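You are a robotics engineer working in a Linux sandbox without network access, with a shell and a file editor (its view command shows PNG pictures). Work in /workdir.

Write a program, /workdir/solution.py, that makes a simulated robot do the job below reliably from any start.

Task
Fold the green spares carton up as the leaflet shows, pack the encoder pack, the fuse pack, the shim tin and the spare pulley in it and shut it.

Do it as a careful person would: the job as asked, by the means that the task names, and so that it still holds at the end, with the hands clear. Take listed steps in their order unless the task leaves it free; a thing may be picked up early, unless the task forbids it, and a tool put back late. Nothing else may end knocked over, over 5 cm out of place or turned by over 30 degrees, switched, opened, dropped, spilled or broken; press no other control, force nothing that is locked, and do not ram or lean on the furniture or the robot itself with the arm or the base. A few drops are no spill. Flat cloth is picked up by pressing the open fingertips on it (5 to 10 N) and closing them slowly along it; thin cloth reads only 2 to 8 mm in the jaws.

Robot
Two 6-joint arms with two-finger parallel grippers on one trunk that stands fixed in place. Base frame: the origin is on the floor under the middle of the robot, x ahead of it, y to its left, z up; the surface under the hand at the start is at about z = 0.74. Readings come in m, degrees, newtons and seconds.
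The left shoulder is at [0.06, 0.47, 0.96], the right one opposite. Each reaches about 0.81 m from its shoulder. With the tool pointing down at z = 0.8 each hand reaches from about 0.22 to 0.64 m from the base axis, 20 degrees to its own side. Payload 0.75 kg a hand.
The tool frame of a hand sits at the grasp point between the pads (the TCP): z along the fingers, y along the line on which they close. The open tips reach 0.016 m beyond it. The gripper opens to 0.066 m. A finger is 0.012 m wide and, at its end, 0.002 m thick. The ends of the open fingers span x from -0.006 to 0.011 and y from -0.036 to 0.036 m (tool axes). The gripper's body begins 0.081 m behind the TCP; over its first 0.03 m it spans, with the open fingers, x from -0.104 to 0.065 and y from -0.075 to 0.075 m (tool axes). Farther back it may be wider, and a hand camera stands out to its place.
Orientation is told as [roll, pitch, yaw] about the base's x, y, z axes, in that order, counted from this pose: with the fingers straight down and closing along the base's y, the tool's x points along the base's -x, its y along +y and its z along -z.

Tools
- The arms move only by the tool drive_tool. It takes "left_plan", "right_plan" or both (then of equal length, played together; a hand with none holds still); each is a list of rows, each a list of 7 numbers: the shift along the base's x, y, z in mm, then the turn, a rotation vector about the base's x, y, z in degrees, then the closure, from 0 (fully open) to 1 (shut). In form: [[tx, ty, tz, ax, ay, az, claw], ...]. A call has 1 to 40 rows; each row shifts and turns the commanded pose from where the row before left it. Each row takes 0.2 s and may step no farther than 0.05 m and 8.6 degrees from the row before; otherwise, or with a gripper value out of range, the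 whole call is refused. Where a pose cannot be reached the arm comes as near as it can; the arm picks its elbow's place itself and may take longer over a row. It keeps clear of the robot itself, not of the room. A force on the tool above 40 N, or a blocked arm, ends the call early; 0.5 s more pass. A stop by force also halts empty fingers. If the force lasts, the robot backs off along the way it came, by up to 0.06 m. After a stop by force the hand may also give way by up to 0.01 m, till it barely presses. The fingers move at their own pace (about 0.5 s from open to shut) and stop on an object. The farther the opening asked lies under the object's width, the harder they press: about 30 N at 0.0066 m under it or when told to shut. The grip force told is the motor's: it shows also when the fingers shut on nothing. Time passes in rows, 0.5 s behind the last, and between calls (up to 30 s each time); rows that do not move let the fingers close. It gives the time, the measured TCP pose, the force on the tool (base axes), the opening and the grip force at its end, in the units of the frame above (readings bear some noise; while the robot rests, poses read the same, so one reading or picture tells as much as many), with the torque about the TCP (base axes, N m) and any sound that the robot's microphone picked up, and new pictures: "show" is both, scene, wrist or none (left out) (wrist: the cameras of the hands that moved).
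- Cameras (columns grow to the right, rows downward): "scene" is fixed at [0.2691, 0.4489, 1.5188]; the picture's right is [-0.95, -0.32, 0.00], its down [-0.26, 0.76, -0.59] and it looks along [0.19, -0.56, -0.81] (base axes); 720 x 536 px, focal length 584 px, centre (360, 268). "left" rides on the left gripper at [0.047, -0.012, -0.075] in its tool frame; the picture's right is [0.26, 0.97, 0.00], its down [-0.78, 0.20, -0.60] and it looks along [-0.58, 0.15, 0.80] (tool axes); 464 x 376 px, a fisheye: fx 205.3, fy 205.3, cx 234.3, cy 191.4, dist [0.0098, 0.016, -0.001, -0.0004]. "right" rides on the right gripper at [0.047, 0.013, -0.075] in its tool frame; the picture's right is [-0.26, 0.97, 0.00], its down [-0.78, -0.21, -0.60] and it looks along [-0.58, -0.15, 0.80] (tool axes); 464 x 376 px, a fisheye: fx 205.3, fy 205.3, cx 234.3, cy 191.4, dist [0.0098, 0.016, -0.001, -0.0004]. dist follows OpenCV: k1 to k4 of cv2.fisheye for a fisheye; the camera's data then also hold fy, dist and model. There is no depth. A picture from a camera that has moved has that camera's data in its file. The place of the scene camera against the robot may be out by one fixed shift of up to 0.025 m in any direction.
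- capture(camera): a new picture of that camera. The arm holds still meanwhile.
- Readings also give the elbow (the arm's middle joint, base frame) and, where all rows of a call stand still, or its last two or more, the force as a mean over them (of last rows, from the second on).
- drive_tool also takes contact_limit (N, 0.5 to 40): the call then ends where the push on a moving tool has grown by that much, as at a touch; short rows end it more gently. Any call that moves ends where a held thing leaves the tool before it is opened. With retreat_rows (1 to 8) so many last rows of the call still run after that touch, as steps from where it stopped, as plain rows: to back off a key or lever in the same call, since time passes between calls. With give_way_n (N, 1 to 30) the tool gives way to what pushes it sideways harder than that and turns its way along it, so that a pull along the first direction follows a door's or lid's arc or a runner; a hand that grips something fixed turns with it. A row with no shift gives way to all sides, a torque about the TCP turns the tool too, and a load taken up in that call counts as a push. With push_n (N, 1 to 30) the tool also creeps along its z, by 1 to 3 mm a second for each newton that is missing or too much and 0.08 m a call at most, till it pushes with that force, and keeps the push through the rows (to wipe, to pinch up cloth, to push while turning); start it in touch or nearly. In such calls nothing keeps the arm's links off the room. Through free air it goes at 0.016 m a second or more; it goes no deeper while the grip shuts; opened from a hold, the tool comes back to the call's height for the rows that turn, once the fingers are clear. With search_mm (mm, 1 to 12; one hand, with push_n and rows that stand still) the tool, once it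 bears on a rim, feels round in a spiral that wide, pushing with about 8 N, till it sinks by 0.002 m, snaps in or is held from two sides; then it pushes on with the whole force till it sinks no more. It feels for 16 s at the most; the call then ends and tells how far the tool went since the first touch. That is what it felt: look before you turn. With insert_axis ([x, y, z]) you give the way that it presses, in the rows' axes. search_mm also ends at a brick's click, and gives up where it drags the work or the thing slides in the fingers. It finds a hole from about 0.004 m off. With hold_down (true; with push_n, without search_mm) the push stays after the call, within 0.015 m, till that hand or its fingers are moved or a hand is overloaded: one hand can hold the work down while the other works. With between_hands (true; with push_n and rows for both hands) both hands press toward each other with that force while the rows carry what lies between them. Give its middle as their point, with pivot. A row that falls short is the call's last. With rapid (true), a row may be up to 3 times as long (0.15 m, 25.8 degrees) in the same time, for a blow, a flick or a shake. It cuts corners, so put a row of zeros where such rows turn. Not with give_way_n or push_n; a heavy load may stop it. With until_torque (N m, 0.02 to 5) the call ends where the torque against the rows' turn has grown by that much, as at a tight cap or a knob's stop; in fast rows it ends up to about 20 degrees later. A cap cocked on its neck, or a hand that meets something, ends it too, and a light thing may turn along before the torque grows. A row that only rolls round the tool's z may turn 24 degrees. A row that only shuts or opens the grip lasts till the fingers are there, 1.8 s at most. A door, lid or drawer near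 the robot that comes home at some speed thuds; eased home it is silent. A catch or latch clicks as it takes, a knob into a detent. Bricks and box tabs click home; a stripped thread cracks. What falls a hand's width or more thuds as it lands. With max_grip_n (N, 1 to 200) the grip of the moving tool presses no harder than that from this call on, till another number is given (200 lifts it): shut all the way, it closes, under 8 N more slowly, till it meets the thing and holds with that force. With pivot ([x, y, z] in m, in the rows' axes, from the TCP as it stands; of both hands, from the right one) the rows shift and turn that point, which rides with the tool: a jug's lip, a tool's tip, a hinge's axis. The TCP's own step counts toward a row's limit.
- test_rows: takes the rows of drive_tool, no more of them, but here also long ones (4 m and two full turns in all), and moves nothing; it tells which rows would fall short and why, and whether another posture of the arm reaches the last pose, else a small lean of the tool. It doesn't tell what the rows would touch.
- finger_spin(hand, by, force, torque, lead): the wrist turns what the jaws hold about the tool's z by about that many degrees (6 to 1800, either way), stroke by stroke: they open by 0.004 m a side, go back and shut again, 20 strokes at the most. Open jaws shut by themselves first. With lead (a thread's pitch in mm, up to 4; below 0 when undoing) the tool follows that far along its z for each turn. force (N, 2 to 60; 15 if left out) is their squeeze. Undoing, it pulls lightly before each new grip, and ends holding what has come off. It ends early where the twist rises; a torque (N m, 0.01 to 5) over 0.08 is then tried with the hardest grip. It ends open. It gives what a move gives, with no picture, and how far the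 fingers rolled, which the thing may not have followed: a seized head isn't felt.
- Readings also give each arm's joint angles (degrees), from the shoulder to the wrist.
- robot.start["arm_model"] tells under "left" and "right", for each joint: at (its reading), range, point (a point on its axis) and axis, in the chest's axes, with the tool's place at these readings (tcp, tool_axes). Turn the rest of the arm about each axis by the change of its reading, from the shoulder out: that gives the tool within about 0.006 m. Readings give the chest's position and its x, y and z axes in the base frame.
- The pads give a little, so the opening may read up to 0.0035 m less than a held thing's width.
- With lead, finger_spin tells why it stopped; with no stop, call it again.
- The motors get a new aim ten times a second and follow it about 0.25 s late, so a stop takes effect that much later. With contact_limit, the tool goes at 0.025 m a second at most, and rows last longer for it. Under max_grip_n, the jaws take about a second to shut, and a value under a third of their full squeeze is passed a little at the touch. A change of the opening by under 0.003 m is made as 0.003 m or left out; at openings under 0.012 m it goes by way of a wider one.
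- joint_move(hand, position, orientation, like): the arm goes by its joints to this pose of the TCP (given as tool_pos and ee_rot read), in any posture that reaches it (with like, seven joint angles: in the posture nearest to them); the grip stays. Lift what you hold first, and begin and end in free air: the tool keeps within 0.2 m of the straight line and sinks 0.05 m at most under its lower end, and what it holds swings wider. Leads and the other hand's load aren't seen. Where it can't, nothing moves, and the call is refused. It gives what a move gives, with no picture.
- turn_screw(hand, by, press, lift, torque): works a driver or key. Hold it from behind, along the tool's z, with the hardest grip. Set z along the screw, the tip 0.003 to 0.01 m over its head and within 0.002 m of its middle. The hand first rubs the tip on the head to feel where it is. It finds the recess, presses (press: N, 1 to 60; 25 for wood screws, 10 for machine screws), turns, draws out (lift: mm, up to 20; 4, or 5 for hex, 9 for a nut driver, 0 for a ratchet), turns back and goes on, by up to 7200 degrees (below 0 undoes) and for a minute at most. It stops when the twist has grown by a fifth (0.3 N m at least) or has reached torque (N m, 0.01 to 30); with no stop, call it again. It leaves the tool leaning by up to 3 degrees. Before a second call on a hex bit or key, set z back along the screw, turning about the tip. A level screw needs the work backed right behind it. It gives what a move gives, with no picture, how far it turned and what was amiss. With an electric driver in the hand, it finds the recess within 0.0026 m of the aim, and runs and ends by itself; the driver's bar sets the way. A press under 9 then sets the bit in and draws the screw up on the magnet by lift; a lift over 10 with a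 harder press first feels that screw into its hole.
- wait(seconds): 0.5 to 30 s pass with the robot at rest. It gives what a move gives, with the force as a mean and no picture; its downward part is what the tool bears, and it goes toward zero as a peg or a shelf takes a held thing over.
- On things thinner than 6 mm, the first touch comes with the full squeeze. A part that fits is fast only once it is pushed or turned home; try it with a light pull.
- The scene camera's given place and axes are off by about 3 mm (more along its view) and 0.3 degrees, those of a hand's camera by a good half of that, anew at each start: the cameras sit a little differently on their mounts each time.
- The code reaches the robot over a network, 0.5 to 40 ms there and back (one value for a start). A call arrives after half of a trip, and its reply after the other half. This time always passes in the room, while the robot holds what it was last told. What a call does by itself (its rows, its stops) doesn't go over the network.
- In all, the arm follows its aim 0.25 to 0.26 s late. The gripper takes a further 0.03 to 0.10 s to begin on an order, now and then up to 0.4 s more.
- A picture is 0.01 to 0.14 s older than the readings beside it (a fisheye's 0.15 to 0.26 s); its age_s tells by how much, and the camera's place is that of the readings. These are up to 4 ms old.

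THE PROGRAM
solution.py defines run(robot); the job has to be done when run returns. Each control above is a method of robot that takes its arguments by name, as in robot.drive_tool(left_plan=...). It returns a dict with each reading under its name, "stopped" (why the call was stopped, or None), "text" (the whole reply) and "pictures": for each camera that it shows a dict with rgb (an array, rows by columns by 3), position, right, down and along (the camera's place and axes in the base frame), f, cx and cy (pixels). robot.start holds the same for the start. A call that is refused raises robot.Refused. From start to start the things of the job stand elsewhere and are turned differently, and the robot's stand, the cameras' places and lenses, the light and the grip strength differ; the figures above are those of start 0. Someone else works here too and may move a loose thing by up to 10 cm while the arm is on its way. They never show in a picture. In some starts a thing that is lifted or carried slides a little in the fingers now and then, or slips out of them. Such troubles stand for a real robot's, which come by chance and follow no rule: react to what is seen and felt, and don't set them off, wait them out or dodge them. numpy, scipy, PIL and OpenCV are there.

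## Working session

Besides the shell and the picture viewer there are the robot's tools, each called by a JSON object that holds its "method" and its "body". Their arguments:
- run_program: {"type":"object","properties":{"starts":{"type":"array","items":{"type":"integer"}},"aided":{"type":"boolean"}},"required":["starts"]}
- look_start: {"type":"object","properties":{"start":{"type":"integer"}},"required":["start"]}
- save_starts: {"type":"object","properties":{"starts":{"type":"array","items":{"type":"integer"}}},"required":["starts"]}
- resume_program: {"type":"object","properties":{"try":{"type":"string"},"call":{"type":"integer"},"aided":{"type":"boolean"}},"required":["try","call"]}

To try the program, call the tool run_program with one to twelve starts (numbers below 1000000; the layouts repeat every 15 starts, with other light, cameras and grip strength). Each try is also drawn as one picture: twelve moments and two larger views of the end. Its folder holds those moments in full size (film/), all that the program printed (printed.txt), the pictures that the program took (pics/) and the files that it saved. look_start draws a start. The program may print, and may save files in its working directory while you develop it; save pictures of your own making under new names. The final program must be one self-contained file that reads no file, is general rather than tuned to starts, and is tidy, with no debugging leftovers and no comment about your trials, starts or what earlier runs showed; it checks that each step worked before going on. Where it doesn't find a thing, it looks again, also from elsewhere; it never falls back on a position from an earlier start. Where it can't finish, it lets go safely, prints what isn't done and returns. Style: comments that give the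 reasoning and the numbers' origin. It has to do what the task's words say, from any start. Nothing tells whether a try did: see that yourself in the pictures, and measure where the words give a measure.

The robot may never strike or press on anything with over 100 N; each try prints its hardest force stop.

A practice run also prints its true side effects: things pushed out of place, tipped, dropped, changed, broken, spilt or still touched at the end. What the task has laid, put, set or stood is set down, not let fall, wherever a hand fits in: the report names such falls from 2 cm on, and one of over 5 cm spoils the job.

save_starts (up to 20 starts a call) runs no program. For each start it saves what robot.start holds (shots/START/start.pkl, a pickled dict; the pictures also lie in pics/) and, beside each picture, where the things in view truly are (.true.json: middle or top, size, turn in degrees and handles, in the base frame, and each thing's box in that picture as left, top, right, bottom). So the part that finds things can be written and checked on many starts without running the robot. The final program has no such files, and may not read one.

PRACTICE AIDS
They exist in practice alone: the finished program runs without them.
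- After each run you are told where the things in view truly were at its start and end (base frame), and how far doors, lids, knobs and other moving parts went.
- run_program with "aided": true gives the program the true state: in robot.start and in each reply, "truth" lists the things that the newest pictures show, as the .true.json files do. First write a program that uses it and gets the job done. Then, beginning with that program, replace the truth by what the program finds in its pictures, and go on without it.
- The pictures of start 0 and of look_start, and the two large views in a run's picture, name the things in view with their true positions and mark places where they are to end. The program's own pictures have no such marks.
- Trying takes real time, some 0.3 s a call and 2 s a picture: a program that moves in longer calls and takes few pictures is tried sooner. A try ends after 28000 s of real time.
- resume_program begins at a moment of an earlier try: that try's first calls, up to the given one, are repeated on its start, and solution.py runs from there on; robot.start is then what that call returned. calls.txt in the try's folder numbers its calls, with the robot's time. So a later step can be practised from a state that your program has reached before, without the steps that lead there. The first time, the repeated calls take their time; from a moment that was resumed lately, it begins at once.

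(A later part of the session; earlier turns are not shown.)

```bash
cd /workdir; cat src/f_front.py; cat src/g_back.py
```

```text
# ---------------------------------------------------------------- folding: sides and front

# Card springs back: a crease keeps some 0.6 of the angle it was held at, and takes about ten
# seconds to get there. So each is folded past its right angle, as far as it goes, and held.
DWELL = 9


def check_fold(bot, name, expected, least):
    bot.carton.angles[name] = expected
    bot.look(bot.near, unsure={name: (0, expected + 20)})
    if bot.carton.angles[name] < least:
        raise Trouble(f'the {name} stands at {bot.carton.angles[name]:.0f} degrees only')


# A finger's edges, from the middle of its tip's inner edge, for a hand that points down.
FINGER = np.array([(x, y, z) for z in np.arange(0, 70, 2.) for x in (-5 - 0.206 * z, 0, 5 + 0.305 * z)
                   for y in (0.07 * z, 2 + min(0.412 * z, 30))])


def touch(name, angles, u, v, R, fingers=(1,)):
    """Where a fingertip is when the finger (1 the near one, -1 the other) just touches a panel's
    outer face, the tip being over the point (u, v) of the flat blank; and the way to push."""
    Q, t = placed(angles)[name]
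    points = np.vstack([FINGER * [1, side, 1] for side in fingers]) @ R.T @ Q + [u, v, 0]
    flat = [i for i in family(name) if NAMES[i] == name or NAMES[i] not in angles]
    on = np.isin(panel_at(points[:, :2]), flat)
    return Q @ V(u, v, -points[on, 2].max()) + t, Q[:, 2]


def round_u(angle, radius, hinge=91.5):
    """A point on the left side's swing, the way out from its hinge and the way on."""
    out = V(0, cosd(angle), sind(angle))
    return V(0, hinge, CARD / 2) + radius * out, out, np.cross((1, 0, 0), out)


def prise_up(bot):
    """No finger gets under flat card, and friction on a flap's edge is too weak to crease it.
    So the far flap is pinned and the whole blank lifted by its near edge: the long lever creases
    the far flap, and the near finger ends under the near one."""
    arm = bot.near
    hold(bot, 0, -104)
    arm.tip = LOWER
    bot.approach(arm, [To((0, 150, 80), SLANT, OPEN), To((0, 146, 22))])
    slant_fix = arm.fix
    bot.approach(arm, [To((0, 146, 22), rx(-5))], moved=False)  # upright, the tip keeps the edge
    edge = V(0, 135.3, 0)
    bot.glide([To(edge + (0, 8, 7))], within=2)
    bot.move([To(edge + (0, 8, -1), force=-UP), To(edge + (0, 3, -1), force=-UP)], step=4)
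    away = arm.frame.axes.T @ (arm.pose[0] - arm.shoulder) * [1, 1, 0]
    away *= 1.2 / norm(away)  # pushing along the arm, where it is stiff

    def poke(angle):
        at, out, on = round_u(angle, 226.8, -91.5)
        return To(at, force=away - 6 * out + on)

    def lift(angle):
        at, _, on = round_u(angle, 214, -91.5)
        return To(at, force=on)

    bot.move([To(edge, force=away + (0, -6, -2))], step=4, rest=1)
    bot.move([poke(a) for a in (0, 0.5, 1, 2, 3, 5, 8, 12, 16, 20, 24, 28)], step=8)
    if (arm.at - poke(28).at) @ round_u(28, 0)[1] < -7:  # with nothing to push on, it overshoots
        raise Trouble('the fingertip has lost the edge of the blank')
    bot.wait(4)
    bot.move([poke(a) for a in (24, 20, 16, 12)] + [To(poke(12).at), To(round_u(12, 245, -91.5)[0])], step=12)
    arm.fix = slant_fix
    bot.glide([To((0, 155, 25), SLANT), To((0, 146, 12))], step=15)
    bot.move([To((0, 140, 5)), To((0, 123, 4))] + [lift(a) for a in (10, 20, 30, 36, 42)], step=12)
    bot.wait(5)
    bot.move([lift(a) for a in (30, 20, 10)] + [To((0, 123, 2))], step=15)
    let_go(bot, 50)
    bot.carton.angles[f'{bot.far.name} side'] = 16
    hold(bot, 0, -15, look=False)


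def fold_side(bot):
    arm, name = bot.near, bot.mine('side')
    if bot.carton.angles[name] < 10:
        prise_up(bot)
    else:
        hold(bot, 0, -15)
        arm.tip = LOWER
        bot.approach(arm, [To((0, 150, 80), SLANT, OPEN), To((0, 146, 22))], unsure={name: (0, 70)})
        bot.glide([To((0, 142, 7))], within=2)
        bot.move([To((0, 139, 2)), To((0, 125, 3))], step=6)

    def push(angle, force=0):
        at, _, on = round_u(angle, 33)
        return To(at, force=force * on)

    bot.move([push(a, 4) for a in np.linspace(15, 110, 7)], step=10, rest=2)
    bot.carton.angles[name] = 110
    bot.look(arm, unsure={name: (80, 130)})
    bot.servo([push(125, 4), push(137, 5), push(145, 7), push(152, 8)], again=1)
    bot.wait(DWELL + 2)
    bot.move([push(a) for a in range(140, 60, -15)] + [To((0, 120, 30))], step=10)
    bot.glide([To((0, 140, 70))])
    ears = [bot.mine('front ear'), bot.mine('back ear')]
    bot.carton.angles.update({name: 88, ears[0]: -15, ears[1]: -15})
    bot.look(arm, unsure={name: (0, 105), ears[0]: (-50, 5), ears[1]: (-50, 5)})
    if bot.carton.angles[name] < 70:
        raise Trouble(f'the {name} has not stayed up')


def sweep_ear(bot, name, push, top):
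    """`push` gives the hand's place for an angle of the ear, a force and a standoff."""
    def start(up):
        return push(bot.carton.angles[name], back=14, up=up)

    known = bot.carton.angles[name]
    bot.approach(bot.near, [start(75), start(46)], unsure={name: (known - 12, known + 12)})
    bot.glide([start(40)], within=2.5)
    bot.move([start(0)], step=12)
    bot.move([push(a, 1.5) for a in np.arange(bot.carton.angles[name], top - 10, 15)], step=10, swing=8)
    bot.servo([push(top, 1.5)], again=1)
    bot.wait(DWELL)
    bot.move([push(a) for a in np.arange(top - 15, 80, -15)] + [push(75, back=7)], step=12, swing=8)
    bot.glide([push(75, back=7, up=58)], step=20)


def fold_front_ear(bot):
    """The ear is taken in the fork of the fingers and pushed low down, by a finger that leans
    back and rolls with it. Pushed at its top, it would bend the side with it."""
    let_go(bot, 45)
    hold(bot, 22, -40)
    bot.near.tip = BETWEEN

    def push(angle, force=0, back=0, up=0):
        along, width = V(-cosd(angle), -sind(angle), 0), np.interp(angle, (10, 45), (48, 28))
        R = turn(along * np.clip(angle / 7, 0, 16)) @ rz(0.75 * angle)
        angles = {'left side': bot.carton.angles[bot.mine('side')], 'left front ear': angle}
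        at, on = touch('left front ear', angles, -99, 103, R)
        return To(at - back * on + up * UP - R[:, 1] * width / 2, R, width, force * on)

    sweep_ear(bot, bot.mine('front ear'), push, 133)
    check_fold(bot, bot.mine('front ear'), 80, 68)


def raise_front_wall(bot):
    """The far hand lifts the carton by its side, for the near finger to get under the front."""
    near, far, R = bot.near, bot.far, rx(-48)
    if far.hold_fix is None:
        hold(bot, 10, -35)
    let_go(bot)
    near.tip, far.tip = LOWER, BETWEEN
    side = bot.carton.angles[f'{far.name} side']

    def pinch(lift, radius=24, width=0):
        tilt = ry(lift / 4.2)  # the carton rocks on its lid's end
        at = V(200, 0, 0) + tilt @ V(-235, -91.5 - radius * cosd(side), 1.5 + radius * sind(side))
        return To(at, tilt @ rx(90 - side + min(lift / 3, 6)), width)

    under = V(-140, 72, 4)
    bot.approach(far, [pinch(0, 95, 33), pinch(0, 62, 33)])
    bot.approach(near, [To(under + (0, 30, 90), R, OPEN), To(under + (0, 28, 22))], moved=False)
    bot.glide([To(under + (0, 26, 8))], [pinch(0, 52, 33)], within=2)
    bot.move(far=[pinch(0, width=33), pinch(0)], step=15, rest=3, max_grip_n=20)
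    bot.move(far=[pinch(28)], step=10, rest=1)
    bot.move([To(under + (0, 25, 2)), To(under)], step=10)
    bot.move(far=[pinch(2), pinch(2, width=33)], step=12, rest=2, max_grip_n=200)
    bot.move(far=[pinch(0, 80, 33)], step=15)
    hold(bot, 60, -25, 15, look=False)
    bot.look(near, unsure={'front wall': (0, 24)})

    def push(angle, force=3.5):
        out, on = V(-cosd(angle), 0, sind(angle)), V(sind(angle), 0, cosd(angle))
        return To(V(-61.5 - 12, 72, 1.5 - 12) + 72 * out - 1.5 * on, force=force * on)  # the tip reaches past the edge

    bot.move([push(a) for a in (20, 30, 45, 60)], step=10)
    bot.servo([push(a) for a in (75, 86, 88)])  # past 90 it would shut the sides out
    bot.wait(DWELL)
    bot.move([push(a, 0) for a in (80, 65, 50, 42)], step=12)
    bot.glide([To(push(42).at + (0, 40, 25))], step=20)
    check_fold(bot, 'front wall', 52, 40)


def roll_inner_wall(bot):
    """One finger rolls the inner wall over; the other comes down outside the front wall."""
    arm, v, R = bot.near, 56, rz(90)
    start = bot.carton.angles['front wall']
    arm.tip = BETWEEN

    def roll(angle, force, drag=0, back=0):
        """`angle` is the sum of the three creases."""
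        angles = {'front wall': min(angle, 90), 'wall top': np.clip(angle - 90, 0, 92), 'inner wall': max(angle - 182, 0)}
        at, on = touch('inner wall', angles, -141 - max(0, 90 - angle) / 5, v, R, (-1,))
        width = 24 if angle < 85 else 56  # narrow near the robot's platform
        return To(at - back * on - (width / 2, 0, 0), R, width, force * on + drag * np.cross((0, -1, 0), on))

    def sink(z, width, force):
        return To((-63 + width / 2, v, z), R, width, (2, 0, -force))

    first = roll(start, 0, back=7)
    bot.approach(arm, [To(first.at + (0, 20, 55), R, first.width), To(first.at + (0, 0, 30))])
    bot.glide([first], within=2)
    bot.move([roll(a, 2.5 * (a - start) / (90 - start)) for a in np.linspace(start, 80, 4)], step=12)
    extra = bot.servo([roll(88, 3), roll(100, 5), roll(120, 6), roll(140, 6), roll(160, 6), roll(178, 7, 1), roll(195, 8, 2), roll(208, 8, 3)])
    mark(bot, 'hooked')
    extra = bot.servo([sink(*a) for a in ((28, 44, 6), (20, 38, 6), (14, 38, 6), (9, 38, 4), (6, 36, 3))],
                      extra, (0, 0, 1))
    # Shut at the foot of the wall, the jaws bring the tabs over their slots.
    bot.move([To((arm.at[0] - 14, v, 5), R, 0, extra)], rest=4, max_grip_n=200)
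    bot.carton.pose[:2] += arm.frame.axes[:2, 0] * (arm.at[0] + 63 - arm.opening / 2)
    bot.use(bot.side, on_carton=True)


def press_tabs_home(bot):
    """With the wall still pinched, the far hand presses on its top; the tabs click into their
    slots as the pinch opens."""
    near, far = bot.near, bot.far
    let_go(bot)
    bot.carton.angles.update({'left side': 90, 'right side': 90, 'left front ear': 90, 'right front ear': 90,
                              'front wall': 90, 'wall top': 75, 'inner wall': 105})
    bot.approach(far, [To((-56, -60, 80), rx(20), 0)])
    bot.glide(far=[To((-56, -60, 55))], within=2)
    heard = bot.move(far=[To((-56, -60, 46), force=-f * UP) for f in (4, 4, 12, 20, 26)], step=4, rest=2)
    heard += bot.move([To(width=20)], rest=3)
    here = far.at
    bot.move(far=[To(here), To(here + 10 * UP)], step=5)
    bot.glide([To(near.at + 70 * UP)], [To((-56, -90, 100), width=OPEN)], step=20)
    bot.carton.angles.update({'wall top': 90, 'inner wall': 90})
    if 'click' not in heard:
        raise Trouble('the tabs have not clicked')
    bot.look(near)


# ---------------------------------------------------------------- folding: back and lid

FLAPS = dict.fromkeys(('left wing', 'right wing', 'tuck'), 100)
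UNDER = rx(-48)  # the most that the open hand can lean with its lower finger on the table


def fold_back_ear(bot):
    """It has to stay nearly square, or the rising back wall jams under it."""
    R = rx(-15)
    hold(bot, -8, -40)
    bot.near.tip = BETWEEN

    def push(angle, force=0, back=0, up=0):
        at, on = touch('left back ear', {'left side': 90, 'left back ear': angle}, 94, 116, R, (1, -1))
        return To(at - back * on + up * UP, R, 0, force * on)

    sweep_ear(bot, bot.mine('back ear'), push, 148)
    check_fold(bot, bot.mine('back ear'), 88, 76)


def grip_front(bot, v, z, lean):
    """The far hand pinches the locked front wall."""
    arm, R = bot.far, rx(lean) @ rz(90)
    arm.tip = BETWEEN
    tip = V(-58, v, z)
    bot.approach(arm, [To(tip + R[:, 2] * 85, R, 36), To(tip + R[:, 2] * 50)])
    bot.glide(far=[To(tip + R[:, 2] * (54 - z))], within=2)
    bot.move(far=[To(tip), To(width=0)], step=12, rest=4, max_grip_n=200)
    if not 4 < arm.opening < 14:
        raise Trouble('the front wall is not in the fingers')
    bot.holder = Holder(arm, -4 * UP)


def carry(bot, x):
    """Moves the carton by its front wall."""
    arm, pose = bot.far, V(x, bot.place[1], 0)
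    old, new = arm.frame, Frame(pose, bot.side)
    Q, here, R = old.axes.T @ new.axes, arm.at, arm.as_true(*arm.goal)[1]
    there = old.axes.T @ (new.origin - old.origin) + Q @ here
    bot.move(far=[To(here + 4 * UP), To(there + 4 * UP, Q @ R), To(there, force=-4 * UP)], step=12, rest=2)
    pose[:2] += (old.axes @ (arm.at - there))[:2]
    bot.carton.pose, bot.holder = pose, Holder(arm, -4 * UP)
    bot.use(bot.side, on_carton=True)


def lift_lid(bot, push, top):
    """Bends the back wall's crease, which has the longer lever, and lets it down again."""
    start = bot.carton.angles['back wall']
    bot.move([push(a, 1) for a in np.arange(start + 5, top - 5, 8)], step=12)
    bot.servo([push(top, 1)], again=1)
    bot.wait(DWELL)
    bot.move([push(a, 0) for a in np.arange(top - 6, 0.5 * top, -6)], step=12)


def float_lid(bot):
    """Leaves the lid off the table, so that a finger gets under its flaps."""
    near, far, under = bot.near, bot.far, V(241, 56, 4)
    near.tip = LOWER
    bot.approach(near, [To(under + (-20, 55, 90), UNDER, OPEN), To(under + (0, 45, 22))])
    bot.glide([To(under + (0, 40, 6))], within=2)
    here, R = far.at, far.as_true(*far.goal)[1]
    bot.move(far=[To(here + 20 * UP, ry(-5) @ R)], step=10, rest=1)
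    bot.move([To(under + (0, 30, 1)), To(under)], step=10)
    bot.move(far=[To(here, R, force=-8 * UP)], step=10, rest=1)
    bot.holder = Holder(far, -8 * UP)

    def push(angle, force):
        at, on = touch('tuck', {'back wall': angle}, *under[:2], UNDER)
        return To(at, force=1.5 * force * on)

    lift_lid(bot, push, 40)
    check_fold(bot, 'back wall', 22, 12)


def pin_lid(bot, u, v, force):
    """The far hand takes the floating lid down along its arc and holds it on the table."""
    arm = bot.far
    arm.tip = BETWEEN

    def on_lid(angle, up=0):
        R, t = placed({'back wall': angle})['lid']
        return To(R @ V(u + OPEN / 2, v, CARD) + t + (-OPEN / 2, 0, up), PRESS, OPEN)

    start = bot.carton.angles['back wall']
    bot.approach(arm, [on_lid(start, 70), on_lid(start, 25)], moved=False)
    bot.move(far=[on_lid(a) for a in np.linspace(start, 7, 3)], step=10)
    press_down(bot, (u, v, CARD), force)


def unpin_lid(bot):
    bot.holder, here = None, bot.far.at
    bot.move(far=[To(here), To(here + (-1, 0, 15)), To(here + (-6, 0, 45))], step=6)
    bot.glide(far=[To(here + (-20, -20, 110))])


def fold_flap(bot, flap, u, v, R, force):
    """Folds a flap right over on to the lid. It then keeps about 100 degrees, and goes inside
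    the walls by itself when the lid is shut."""
    name = bot.mine('wing') if 'wing' in flap else flap

    def push(angle, share=1):
        at, on = touch(flap, {flap: angle}, u, v, R)
        return To(V(*at[:2], max(at[2], 2)), R, OPEN, share * force * on)

    bot.move([push(a) for a in (15, 30, 45, 60)], step=10)
    bot.servo([push(a) for a in (80, 100, 120, 140, 160, 172)], again=1)
    bot.wait(DWELL)
    bot.move([push(a, 0) for a in range(160, 84, -15)], step=10)
    bot.glide([To(push(85).at + (0, 15, 40)), To(push(85).at + (-10, 30, 80))], step=20)
    unpin_lid(bot)
    bot.carton.angles.update({'back wall': 14, name: 100})
    bot.look(bot.near, unsure={'back wall': (0, 30), name: (0, 125)})
    if bot.carton.angles[name] < 88:
        raise Trouble(f'the {name} stands at {bot.carton.angles[name]:.0f} degrees only')


def fold_tuck(bot):
    let_go(bot)
    bot.near.tip = LOWER
    bot.glide([To((238, 56, 25), UNDER, OPEN), To((246, 56, 3))], step=12)
    pin_lid(bot, 135, 5, 18)
    fold_flap(bot, 'tuck', 246, 56, UNDER, 7)


def fold_wing(bot):
    arm, R = bot.near, rz(20) @ SLANT  # turned in, the hand stays clear of the trays
    arm.tip = LOWER
    bot.approach(arm, [To((150, 155, 85), R, OPEN), To((152, 150, 22))], unsure={'back wall': (0, 30)})
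    bot.glide([To((154, 140, 6))], within=2)
    bot.move([To((157, 130, 3)), To((162, 112, 3))], step=8)
    pin_lid(bot, 148, -30, 14)
    fold_flap(bot, 'left wing', 162, 114, R, 5)


def behind_lid(angle, force=0, back=0):
    """The shut fingers behind the lid's end; `angle` is the sum of its two creases."""
    R = ry(np.interp(angle, (40, 110), (12, 0))) @ rx(np.interp(angle, (40, 130), (-38, -20)))
    at, on = touch('lid', dict(FLAPS, **{'back wall': min(angle, 90), 'lid': max(angle - 90, 0)}), 196, 25, R, (1, -1))
    return To(at - back * on, R, 0, force * on)


def get_behind_lid(bot):
    arm = bot.near
    arm.tip = BETWEEN

    def start(up):
        to = behind_lid(bot.carton.angles['back wall'])
        return To(to.at + (12, 0, 0) + up * to.R[:, 2], to.R, 0)

    bot.glide([To((*arm.at[:2], max(arm.at[2], start(70).at[2])))])
    bot.approach(arm, [start(70), start(50)], unsure={'back wall': (10, 70)})
    bot.move([start(40), start(0)], step=12)


def raise_back_wall(bot):
    """The open hand lifts the lid by its edge till the shut one can push it from behind."""
    arm = bot.near
    grip_front(bot, 0, 15, 12)
    arm.tip = LOWER

    def push(angle, force):
        R = ry(-angle / 3) @ UNDER  # keeps the upper finger off the wing
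        at, on = touch('lid', dict(FLAPS, **{'back wall': angle}), 140, 72, R)
        return To(V(*at[:2], max(at[2], 3)), R, OPEN, 3.5 * force * on)

    if bot.carton.angles['back wall'] < 30:
        bot.approach(arm, [To((140, 125, 85), UNDER, OPEN), To((140, 115, 22))], unsure={'back wall': (0, 30)})
        bot.glide([To((140, 105, 5))], within=2)
        bot.move([To((140, 80, 3))], step=8)
        lift_lid(bot, push, 62)
        bot.glide([To(push(30, 0).at + (0, 35, 5)), To(push(30, 0).at + (0, 60, 60))], step=20)
        bot.carton.angles['back wall'] = 36
    get_behind_lid(bot)
    lift_lid(bot, lambda angle, force: behind_lid(angle, 2.5 * force), 92)
    bot.glide([To(arm.at + behind_lid(50).R[:, 2] * 55)], step=20)
    check_fold(bot, 'back wall', 55, 45)
```

```bash
cd /workdir; cat src/a_model.py; cat src/b_vision.py
```

```text
"""Folds the green spares carton up, packs the four spares in it and shuts it.

Units are mm, degrees and newtons. Work on the carton is planned in its own frame: the
origin is on the table under the middle of the base, u points to the lid, v to the left
and z up. Whatever is done on both sides is written for the left and mirrored.

The arms are soft, their readings are some mm off and their force readings are mostly
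friction. So a hand looks at the carton before it touches it, from the attitude it will
work in, and forces are set through the joints' stiffness instead of being read.
"""
from collections import namedtuple

import cv2
import numpy as np
from scipy.spatial.transform import Rotation

TABLE = 740.  # height of the table top, from the task
CARD = 3.     # thickness of the card


class Trouble(Exception):
    """A step has not worked; the text says what was seen or felt."""


# ---------------------------------------------------------------- geometry

def V(*a):
    return np.array(a, float)


def sind(a):
    return np.sin(np.radians(a))


def cosd(a):
    return np.cos(np.radians(a))


def norm(a):
    return np.linalg.norm(a, axis=-1)


def turn(vector):
    """Rotation matrix of a rotation vector."""
    v = np.radians(np.array(vector, float))
    a = np.sqrt(v @ v)
    if a < 1e-12:
        return np.eye(3)
    x, y, z = v / a
    K = np.array([[0, -z, y], [z, 0, -x], [-y, x, 0]])
    return np.eye(3) + np.sin(a) * K + (1 - np.cos(a)) * K @ K


def rotvec(R):
    return np.degrees(Rotation.from_matrix(R).as_rotvec())


def rx(a):
    return turn((a, 0, 0))


def ry(a):
    return turn((0, a, 0))


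def rz(a):
    return turn((0, 0, a))


def lean_and_yaw(R):
    """A rotation as a turn about z followed by a lean; the four numbers blend without wrapping."""
    yaw = np.degrees(np.arctan2(R[1, 0] - R[0, 1], R[0, 0] + R[1, 1]))
    return np.r_[rotvec(R @ rz(-yaw)), yaw]


def wrap(a, period=360):
    return (a + period / 2) % period - period / 2


UP = V(0, 0, 1)


# ---------------------------------------------------------------- the carton

def mirrored(outline):
    return [(u, -v) for u, v in outline][::-1]


def symmetric(half):
    return half + mirrored(half)


# The blank's outline and creases, measured in wrist pictures of it lying flat.
SIDE = [(-58.2, 91.5), (58.2, 91.5), (58.2, 135.3), (-58.2, 135.3)]
FRONT_EAR = [(-58.2, 94.6), (-58.2, 133.3), (-95, 133.3), (-114.2, 124.3), (-114.2, 94.6)]
BACK_EAR = [(58.2, 94.6), (108.2, 94.6), (108.2, 124.3), (90, 133.3), (58.2, 133.3)]
WING = [(110.5, 87.3), (210.9, 87.3), (197.3, 123.5), (149.5, 123.5), (135, 116.2),
        (122, 107.3), (114, 98.3)]
INNER = [(-152.8, 32), (-156.1, 34), (-156.1, 68), (-152.8, 70), (-152.8, 87.7), (-111.4, 89.3)]

# Every crease is at 0 degrees in the flat blank and at 90 in the shut carton.
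Panel = namedtuple('Panel', 'parent hinge axis outline')
PANELS = {
    'base': Panel(None, None, None, symmetric([(-61.5, 91.5), (61.5, 91.5)])),
    'left side': Panel('base', (0, 91.5), (1, 0), SIDE),
    'right side': Panel('base', (0, -91.5), (-1, 0), mirrored(SIDE)),
    'left front ear': Panel('left side', (-58.2, 0), (0, 1), FRONT_EAR),
    'right front ear': Panel('right side', (-58.2, 0), (0, 1), mirrored(FRONT_EAR)),
    'left back ear': Panel('left side', (58.2, 0), (0, -1), BACK_EAR),
    'right back ear': Panel('right side', (58.2, 0), (0, -1), mirrored(BACK_EAR)),
    'front wall': Panel('base', (-61.5, 0), (0, 1), symmetric([(-104.5, 93), (-61.5, 93)])),
    'wall top': Panel('front wall', (-104.5, 0), (0, 1),
                      symmetric([(-111.4, 89.3), (-104.5, 89.3)])),
    'inner wall': Panel('wall top', (-111.4, 0), (0, 1), symmetric(INNER)),
    'back wall': Panel('base', (61.5, 0), (0, -1), symmetric([(61.5, 91.8), (104.8, 91.8)])),
    'lid': Panel('back wall', (104.8, 0), (0, -1), symmetric([(104.8, 88.7), (218, 88.7)])),
    'left wing': Panel('lid', (0, 87.3), (1, 0), WING),
    'right wing': Panel('lid', (0, -87.3), (-1, 0), mirrored(WING)),
    'tuck': Panel('lid', (218, 0), (0, -1), symmetric([(218, 83.2), (252.8, 72)])),
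}
NAMES = list(PANELS)
CREASES = NAMES[1:]


def placed(angles):
    """Rotation and shift that take each panel from the flat blank to its folded place."""
    out = {'base': (np.eye(3), np.zeros(3))}
    for name in CREASES:
        panel = PANELS[name]
        R, t = out[panel.parent]
        hinge = V(*panel.hinge, CARD / 2)
        Q = turn(V(*panel.axis, 0) * angles.get(name, 0))
        out[name] = R @ Q, t + R @ (hinge - Q @ hinge)
    return out


def family(name):
    """Indices of a panel and of all that hang on it."""
    return [NAMES.index(name)] + [i for n in CREASES if PANELS[n].parent == name
                                  for i in family(n)]


def draw_blank():
    """Map of the flat blank in half millimetres, holding each panel's index."""
    labels = np.full((600, 900), -1, 'i2')
    for i in reversed(range(len(NAMES))):
        mask = np.zeros(labels.shape, 'u1')
        corners = (np.array(PANELS[NAMES[i]].outline) + [180, 150]) * 32
        cv2.fillPoly(mask, [np.round(corners).astype('i4')], 1, shift=4)
        labels[mask > 0] = i
    return labels


LABELS = draw_blank()


def panel_at(uv):
    k = np.round((uv + [180, 150]) * 2).clip(0, [899, 599]).astype(int)
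    return LABELS[k[..., 1], k[..., 0]]


def panel_edges():
    """Points every 3 mm round each panel: their places, their outward normals, their panels
    and the crease they lie on (0 for a cut edge)."""
    found = []
    for i, name in enumerate(NAMES):
        a = np.array(PANELS[name].outline, float)
        b = np.roll(a, -1, 0)
        sense = np.sign(np.sum(a[:, 0] * b[:, 1] - a[:, 1] * b[:, 0]))
        for A, B in zip(a, b):
            along = (B - A) / norm(B - A)
            out = V(along[1], -along[0]) * sense
            for s in np.arange(2.5, norm(B - A) - 2, 3):
                beyond = panel_at(A + along * s + 0.9 * out)
                found.append((*(A + along * s), *out, 0, i, 0 if beyond < 0 else max(i, beyond)))
    for v in np.r_[35:68:3, -35:-68:-3]:  # the two slots in the base
        found += [(-57.7, v, 1, 0, 0, 0, 0), (-53, v, -1, 0, 0, 0, 0)]
    found = np.array(found)
    return found[:, :2], found[:, 2:5], *found[:, 5:].T.astype(int)


def dense(outline):
    """An outline in short pieces, for a fisheye bends long ones."""
    corners = np.c_[outline, np.zeros(len(outline))]
    return np.vstack([np.linspace(a, b, int(norm(b - a) / 8) + 1, endpoint=False)
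                      for a, b in zip(corners, np.roll(corners, -1, 0))])


EDGE_AT, EDGE_OUT, EDGE_PANEL, EDGE_CREASE = panel_edges()
OUTLINES = [dense(panel.outline) for panel in PANELS.values()]


class Carton:
    """Where the carton stands (x, y, yaw) and how far each crease is folded."""

    def __init__(self, pose, angles=None):
        self.pose = np.array(pose, float)
        self.angles = dict(angles or dict.fromkeys(CREASES, 0.))

    def copy(self):
        return Carton(self.pose, self.angles)

    def panels(self):
        """All panels' rotations and shifts in the base frame."""
        R, t = (np.array(a) for a in zip(*placed(self.angles).values()))
        Q = rz(self.pose[2])
        return Q @ R, t @ Q.T + V(*self.pose[:2], TABLE)


# ---------------------------------------------------------------- seeing the carton

def project(cam, points):
    """Pixels of base-frame points in a wrist camera (OpenCV's fisheye model)."""
    x, y, z = np.moveaxis((points - cam['at']) @ cam['axes'], -1, 0)
    r = np.hypot(x, y) + 1e-9
    t = np.arctan2(r, z)
    t2, k = np.minimum(t * t, 3), cam['dist']
    s = t * (1 + t2 * (k[0] + t2 * (k[1] + t2 * (k[2] + t2 * k[3])))) / r
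    return np.stack([x * s * cam['f'] + cam['cx'], y * s * cam['fy'] + cam['cy']], -1)


def sample(image, pixels):
    """An image's values at any array of pixels; 0 outside it."""
    flat = pixels.reshape(-1, 2).astype('f4')
    grid = np.resize(flat, (len(flat) // 1000 + 1, 1000, 2))
    out = cv2.remap(image, grid, None, cv2.INTER_LINEAR)
    return out.reshape(-1, *image.shape[2:])[:len(flat)].reshape(*pixels.shape[:-1], *image.shape[2:])


def square(size):
    return np.ones((size, size), 'u1')


class View:
    """A wrist picture. `fix` is the shift and turn (about the TCP) from where the hand is
    read to where it truly is; `trust` is how far off that may be."""

    def __init__(self, picture, tcp, mount=0, fix=(0,) * 6, trust=(5, 5, 5, 3, 3, 3)):
        self.picture, self.tcp, self.mount = picture, tcp, mount
        self.guess, self.fix, self.trust = V(*fix), V(*fix), V(*trust)
        self.rgb = cv2.GaussianBlur(picture['rgb'].astype('f4'), (0, 0), 0.8)
        r, g, b = cv2.split(self.rgb)
        self.bright = r + g + b
        # The table has more red than green and the card more green than red, in any light.
        self.contrast = g - r
        green = self.contrast / (self.bright + 30)
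        level = np.median(green[green > 0.06]) if (green > 0.06).sum() > 200 else 0.15
        self.green = green / np.float32(level)
        # The arms are dark and colourless; what they cover tells nothing.
        self.warm = (r - b) / (self.bright + 30)
        self.dark = ((self.green < 0.35) & (self.warm < 0.13)
                     & (self.bright < 0.55 * np.percentile(self.bright, 80))).astype('u1')
        covered = cv2.dilate(cv2.morphologyEx(self.dark, cv2.MORPH_OPEN, square(5)), square(7))
        self.free = np.pad(1 - covered[3:-3, 3:-3], 3).astype('f4')

    def camera(self):
        p, R = self.picture, turn(self.fix[3:])
        at = self.tcp + self.fix[:3] + R @ (p['position'] * 1000 + self.mount - self.tcp)
        return dict(p, at=at, axes=R @ np.c_[p['right'], p['down'], p['along']])


def cast(R, t, eye, points):
    """How far along each ray from the eye to a point (1 = at it) the first panel lies."""
    nearest = np.full(len(points), np.inf)
    for i in range(len(NAMES)):
        e, d = R[i].T @ (eye - t[i]), (points - eye) @ R[i]
        for face in (0, CARD):
            s = (face - e[2]) / (d[:, 2] + 1e-9)
            hit = (s > 0) & (s < nearest) & (panel_at(e[:2] + s[:, None] * d[:, :2]) == i)
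            nearest[hit] = s[hit]
    return nearest


Edges = namedtuple('Edges', 'flat panel pixel normal weight')


def visible_edges(carton, view, panels=range(len(NAMES))):
    """The edge points that should show in a view as green against something else."""
    (R, t), cam = carton.panels(), view.camera()
    folded = [i for i in panels if carton.angles.get(NAMES[i], 90) > 30]  # with 0, for cut edges
    eye, k = cam['at'], np.isin(EDGE_PANEL, panels) & np.isin(EDGE_CREASE, folded)
    i = EDGE_PANEL[k]
    upper = (np.sum(R[:, :, 2] * (eye - t), 1) > CARD / 2)[i]  # the face turned to the eye
    flat = np.c_[EDGE_AT[k], CARD * upper]
    P = np.einsum('nij,nj->ni', R[i], flat) + t[i]
    out = np.einsum('nij,nj->ni', R[i], EDGE_OUT[k])
    face = R[i][:, :, 2] * np.where(upper, 1, -1)[:, None]
    along, pixel = np.cross(out, face), project(cam, P)
    tangent = project(cam, P + along) - pixel
    length = norm(tangent) + 1e-9
    normal = tangent[:, ::-1] * [1, -1] / length[:, None]
    breadth = np.sum((pixel - project(cam, P - out)) * normal, 1)
    normal *= np.sign(breadth)[:, None]
    cut_shows = np.sum((project(cam, P - CARD * face) - pixel) * normal, 1) > 1  # it is brown
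    cut_shows &= EDGE_CREASE[k] == 0
    distance = norm(P - eye)
    scale = distance / cam['f']
    past = np.cross(along, P - eye)
    past *= (np.sign(np.sum(past * out, 1)) / norm(past) * (1.5 * scale + 0.5))[:, None]
    ok = (((1 - cast(R, t, eye, P - 1.2 * out)) * distance < 2) & (abs(breadth) * scale > 0.12)
          & (np.isinf(cast(R, t, eye, P + past)) | cut_shows) & (sample(view.free, pixel) > 0.99))
    return Edges(flat[ok], i[ok], pixel[ok], normal[ok], np.minimum(1.5 * length[ok], 1))


def profile(view, edges, reach):
    """Across each edge point, every half pixel: how surely (0 to 1) and how sharply the
    green ends there, and the offsets."""
    offsets = np.arange(-reach - 2, reach + 2.01, 0.5)
    line = edges.pixel[:, None] + edges.normal[:, None] * offsets[:, None]
    green, contrast = sample(view.green, line), sample(view.contrast, line)
    drop = green[:, :-8] - green[:, 8:]
    ok = (green[:, :-8] > 0.5) & (sample(view.free, line)[:, 4:-4] > 0.99)
    sharp = (contrast[:, 2:-6] - contrast[:, 6:-2]) * ok * (drop > 0.3)
    return np.clip(1.5 * drop, 0, 1) * ok, sharp, offsets[4:-4]


def support(carton, view):
    """Weight of the edge points that should show, and of those that do."""
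    edges = visible_edges(carton, view)
    return edges.weight.sum(), edges.weight @ profile(view, edges, 2)[0].max(1)


def peaks(values, offsets):
    """Place of each row's highest value, between the samples, and that value."""
    k = values.argmax(1).clip(1, len(offsets) - 2)
    a, b, c = (values[np.arange(len(k)), k + j] for j in (-1, 0, 1))
    inside = values.argmax(1) == k
    step = np.clip(0.5 * (a - c) / np.minimum(a - 2 * b + c, -1e-3), -0.5, 0.5)
    return offsets[k] + step * (offsets[1] - offsets[0]), b * inside


def solve(misses, x, guess, trust, weight, reach):
    """Robust least squares on misses(x), in pixels, with a prior on x."""
    r = misses(x)
    J = np.stack([(r - misses(x + 0.01 * d)) / 0.01 for d in np.eye(len(x))], 1)
    for power in (1, 1, 2, 2):
        w = weight / (1 + (r / (0.3 * reach)) ** 2) ** power / (2 * max(1, reach / 4) ** 2)
        H = J.T @ (J * w[:, None]) + np.diag(trust ** -2.)
        x = x + np.linalg.solve(H, J.T @ (w * r) - (x - guess) / trust ** 2)
        r = misses(x)
    return x


def fit(carton, view, guess, pose_trust, angle_trust, reaches, leave_out=()):
    """Moves the carton's pose, the given creases and the view's fix till the edges match."""
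    names = list(angle_trust)
    panels = [i for i in range(len(NAMES)) if i not in leave_out]
    x = np.r_[carton.pose, view.fix, [carton.angles[n] for n in names]]
    x0 = np.r_[guess.pose, view.guess, [guess.angles[n] for n in names]]
    trust = np.r_[pose_trust, view.trust, list(angle_trust.values())]
    for reach in reaches:
        edges = visible_edges(carton, view, panels)
        _, sharp, offsets = profile(view, edges, reach)
        shift, height = peaks(sharp * np.exp(-0.5 * (offsets / (reach + 1)) ** 2 * (reach > 4)), offsets)
        found = edges.pixel + edges.normal * shift[:, None]

        def misses(x):
            carton.pose, view.fix = x[:3], x[3:9]
            carton.angles.update(zip(names, x[9:]))
            R, t = carton.panels()
            P = np.einsum('nij,nj->ni', R[edges.panel], edges.flat) + t[edges.panel]
            return np.sum((found - project(view.camera(), P)) * edges.normal, 1)

        x = solve(misses, x, x0, trust, edges.weight * (height > 4), reach)


def draw(carton, view):
    """Where the model has green in a view: on the panels, but not on their brown cut edges."""
    (R, t), cam = carton.panels(), view.camera()
    image = np.zeros(view.green.shape, 'u1')

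    def pixels(points):
        return np.round(project(cam, points) * 8).astype('i4')

    for i, outline in enumerate(OUTLINES):
        for face in (0, CARD):
            cv2.fillPoly(image, [pixels((outline + face * UP) @ R[i].T + t[i])], 1, shift=3)
    middle = np.einsum('nij,nj->ni', R[EDGE_PANEL], np.c_[EDGE_AT, 0 * EDGE_PANEL + CARD / 2]) + t[EDGE_PANEL]
    out, face = np.einsum('nij,nj->ni', R[EDGE_PANEL], EDGE_OUT), R[EDGE_PANEL, :, 2]
    shows = ((np.sum(out * (cam['at'] - middle), 1) > 0.3 * norm(cam['at'] - middle))
             & (cast(R, t, cam['at'], middle + out) > 1) & (EDGE_CREASE == 0))
    corners = [middle + 1.5 * a * np.cross(out, face) + 1.2 * b * face for a, b in ((1, 1), (1, -1), (-1, -1), (-1, 1))]
    for patch in pixels(np.stack(corners, 1)[shows]):
        cv2.fillConvexPoly(image, patch, 0, shift=3)
    return image


def scan(carton, view, name, low, high):
    """Sets a crease to the angle between low and high that the picture bears out best. It
    leaves the expected angle only for more than a pixel of evidence to the degree."""
    trial, seen = carton.copy(), (2 * view.green.clip(0, 1) - 1) * view.free

    def score(angle):
        trial.angles[name] = angle
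        return np.sum(draw(trial, view) * seen) - abs(angle - carton.angles[name])

    rough = max(np.arange(low, high + 0.1, 2.5), key=score)
    carton.angles[name] = max(rough + V(-1, 0, 1), key=score)


def search(carton, views, spans):
    """Coarse search for the carton within spans (x, y, yaw) of its pose: seen from where
    the cameras are, its panels have to be green and a band of table round it must not be."""
    folded = placed(carton.angles)
    grid = np.mgrid[-176:260:14, -147:148:14].reshape(2, -1).T.astype(float)
    on = np.array([folded[NAMES[i]][0] @ V(*p, CARD) + folded[NAMES[i]][1]
                   for p, i in zip(grid, panel_at(grid)) if i >= 0])
    gap = norm(grid[:, None] - on[:, :2]).min(1)
    off = np.c_[grid, 0 * gap][(gap > 12) & (gap < 32)]
    points, sign = np.r_[on, off], np.r_[np.ones(len(on)), -np.ones(len(off))]
    images = [(cv2.GaussianBlur((2 * v.green.clip(0, 1) - 1) * v.free, (0, 0), 2), v.camera())
              for v in views]
    for steps in ((12, 12, 6), (3, 3, 2)):
        xs, ys, yaws = (c + np.arange(-s, s + 1, d) for c, s, d in zip(carton.pose, spans, steps))
        places = np.stack(np.meshgrid(xs, ys, [TABLE]), -1).reshape(-1, 1, 3)
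        scores = np.array([sum(sample(image, project(cam, places + points @ rz(yaw).T)) @ sign
                               for image, cam in images) for yaw in yaws])
        i, j = np.unravel_index(scores.argmax(), scores.shape)
        carton.pose, spans = V(*places[j, 0, :2], yaws[i]), steps


def locate(carton, view, pose_trust, unsure=()):
    """The carton as a view shows it, starting from what is known, or None if the picture does
    not bear it out. `unsure` gives the range of each crease that may have changed."""
    found, guess = carton.copy(), carton.copy()
    view.fix = view.guess.copy()
    skipped = [i for name in unsure for i in family(name)]
    bent = {n: 2.5 for n in CREASES if abs(found.angles[n]) > 1 and NAMES.index(n) not in skipped}
    fit(found, view, guess, pose_trust, bent, (20, 14, 9, 6, 4, 3, 2), skipped)
    if unsure:
        for name in unsure:
            scan(found, view, name, *unsure[name])
            guess.angles[name] = found.angles[name]
        bent = {n: 2.5 for n in CREASES if abs(found.angles[n]) > 1}
        fit(found, view, guess, pose_trust, bent, (5, 3, 2))
    expected, seen = support(found, view)
    view.match = seen / (expected + 15)
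    return found if view.match > 0.5 else None


# The fingers' outline near the tips, measured in wrist pictures: for each straight edge its
# start (y from the jaw), its direction, a way out of the finger and the stretch used.
FINGER_LINES = [
    ((-1.44, 0, 16), (-0.305, 0.07, -1), (-1, 0, 0), range(3, 36, 2)),
    ((8.21, 2, 16), (0.206, 0.412, -1), (1, 1, 0), range(3, 36, 2)),
    ((0, 0, 15.35), (1, 0, 0), (0, 0, 1), range(7)),
]


def finger_edges(width):
    rows = [np.array([V(*start) + V(0, width / 2, 0) + s * V(*along), along, out]) * [1, side, 1]
            for side in (1, -1) for start, along, out, stretch in FINGER_LINES for s in stretch]
    return np.moveaxis(rows, 1, 0)


def mount_error(view, R, width):
    """How far (tool axes) a wrist camera sits from its given place, by its own fingertips."""
    cam = view.camera()
    at, along, out = (a @ R.T for a in finger_edges(width))
    at, x = at + view.tcp, np.zeros(3)
    for reach in (10, 6, 3, 2):
        pixel = project(cam, at - R @ x)
        normal = (project(cam, at - R @ x + along) - pixel)[:, ::-1] * [1, -1]
        normal *= (np.sign(np.sum((project(cam, at - R @ x + out) - pixel) * normal, 1)) / norm(normal))[:, None]
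        offsets = np.arange(-reach - 1, reach + 1.01, 0.5)
        bright = sample(view.bright, pixel[:, None] + normal[:, None] * offsets[:, None])
        shift, height = peaks(bright[:, 4:] - bright[:, :-4], offsets[2:-2])
        found = pixel + normal * shift[:, None]
        x = solve(lambda x: np.sum((found - project(cam, at - R @ x)) * normal, 1),
                  x, np.zeros(3), np.full(3, 2.), height > 25, reach)
    return x
```

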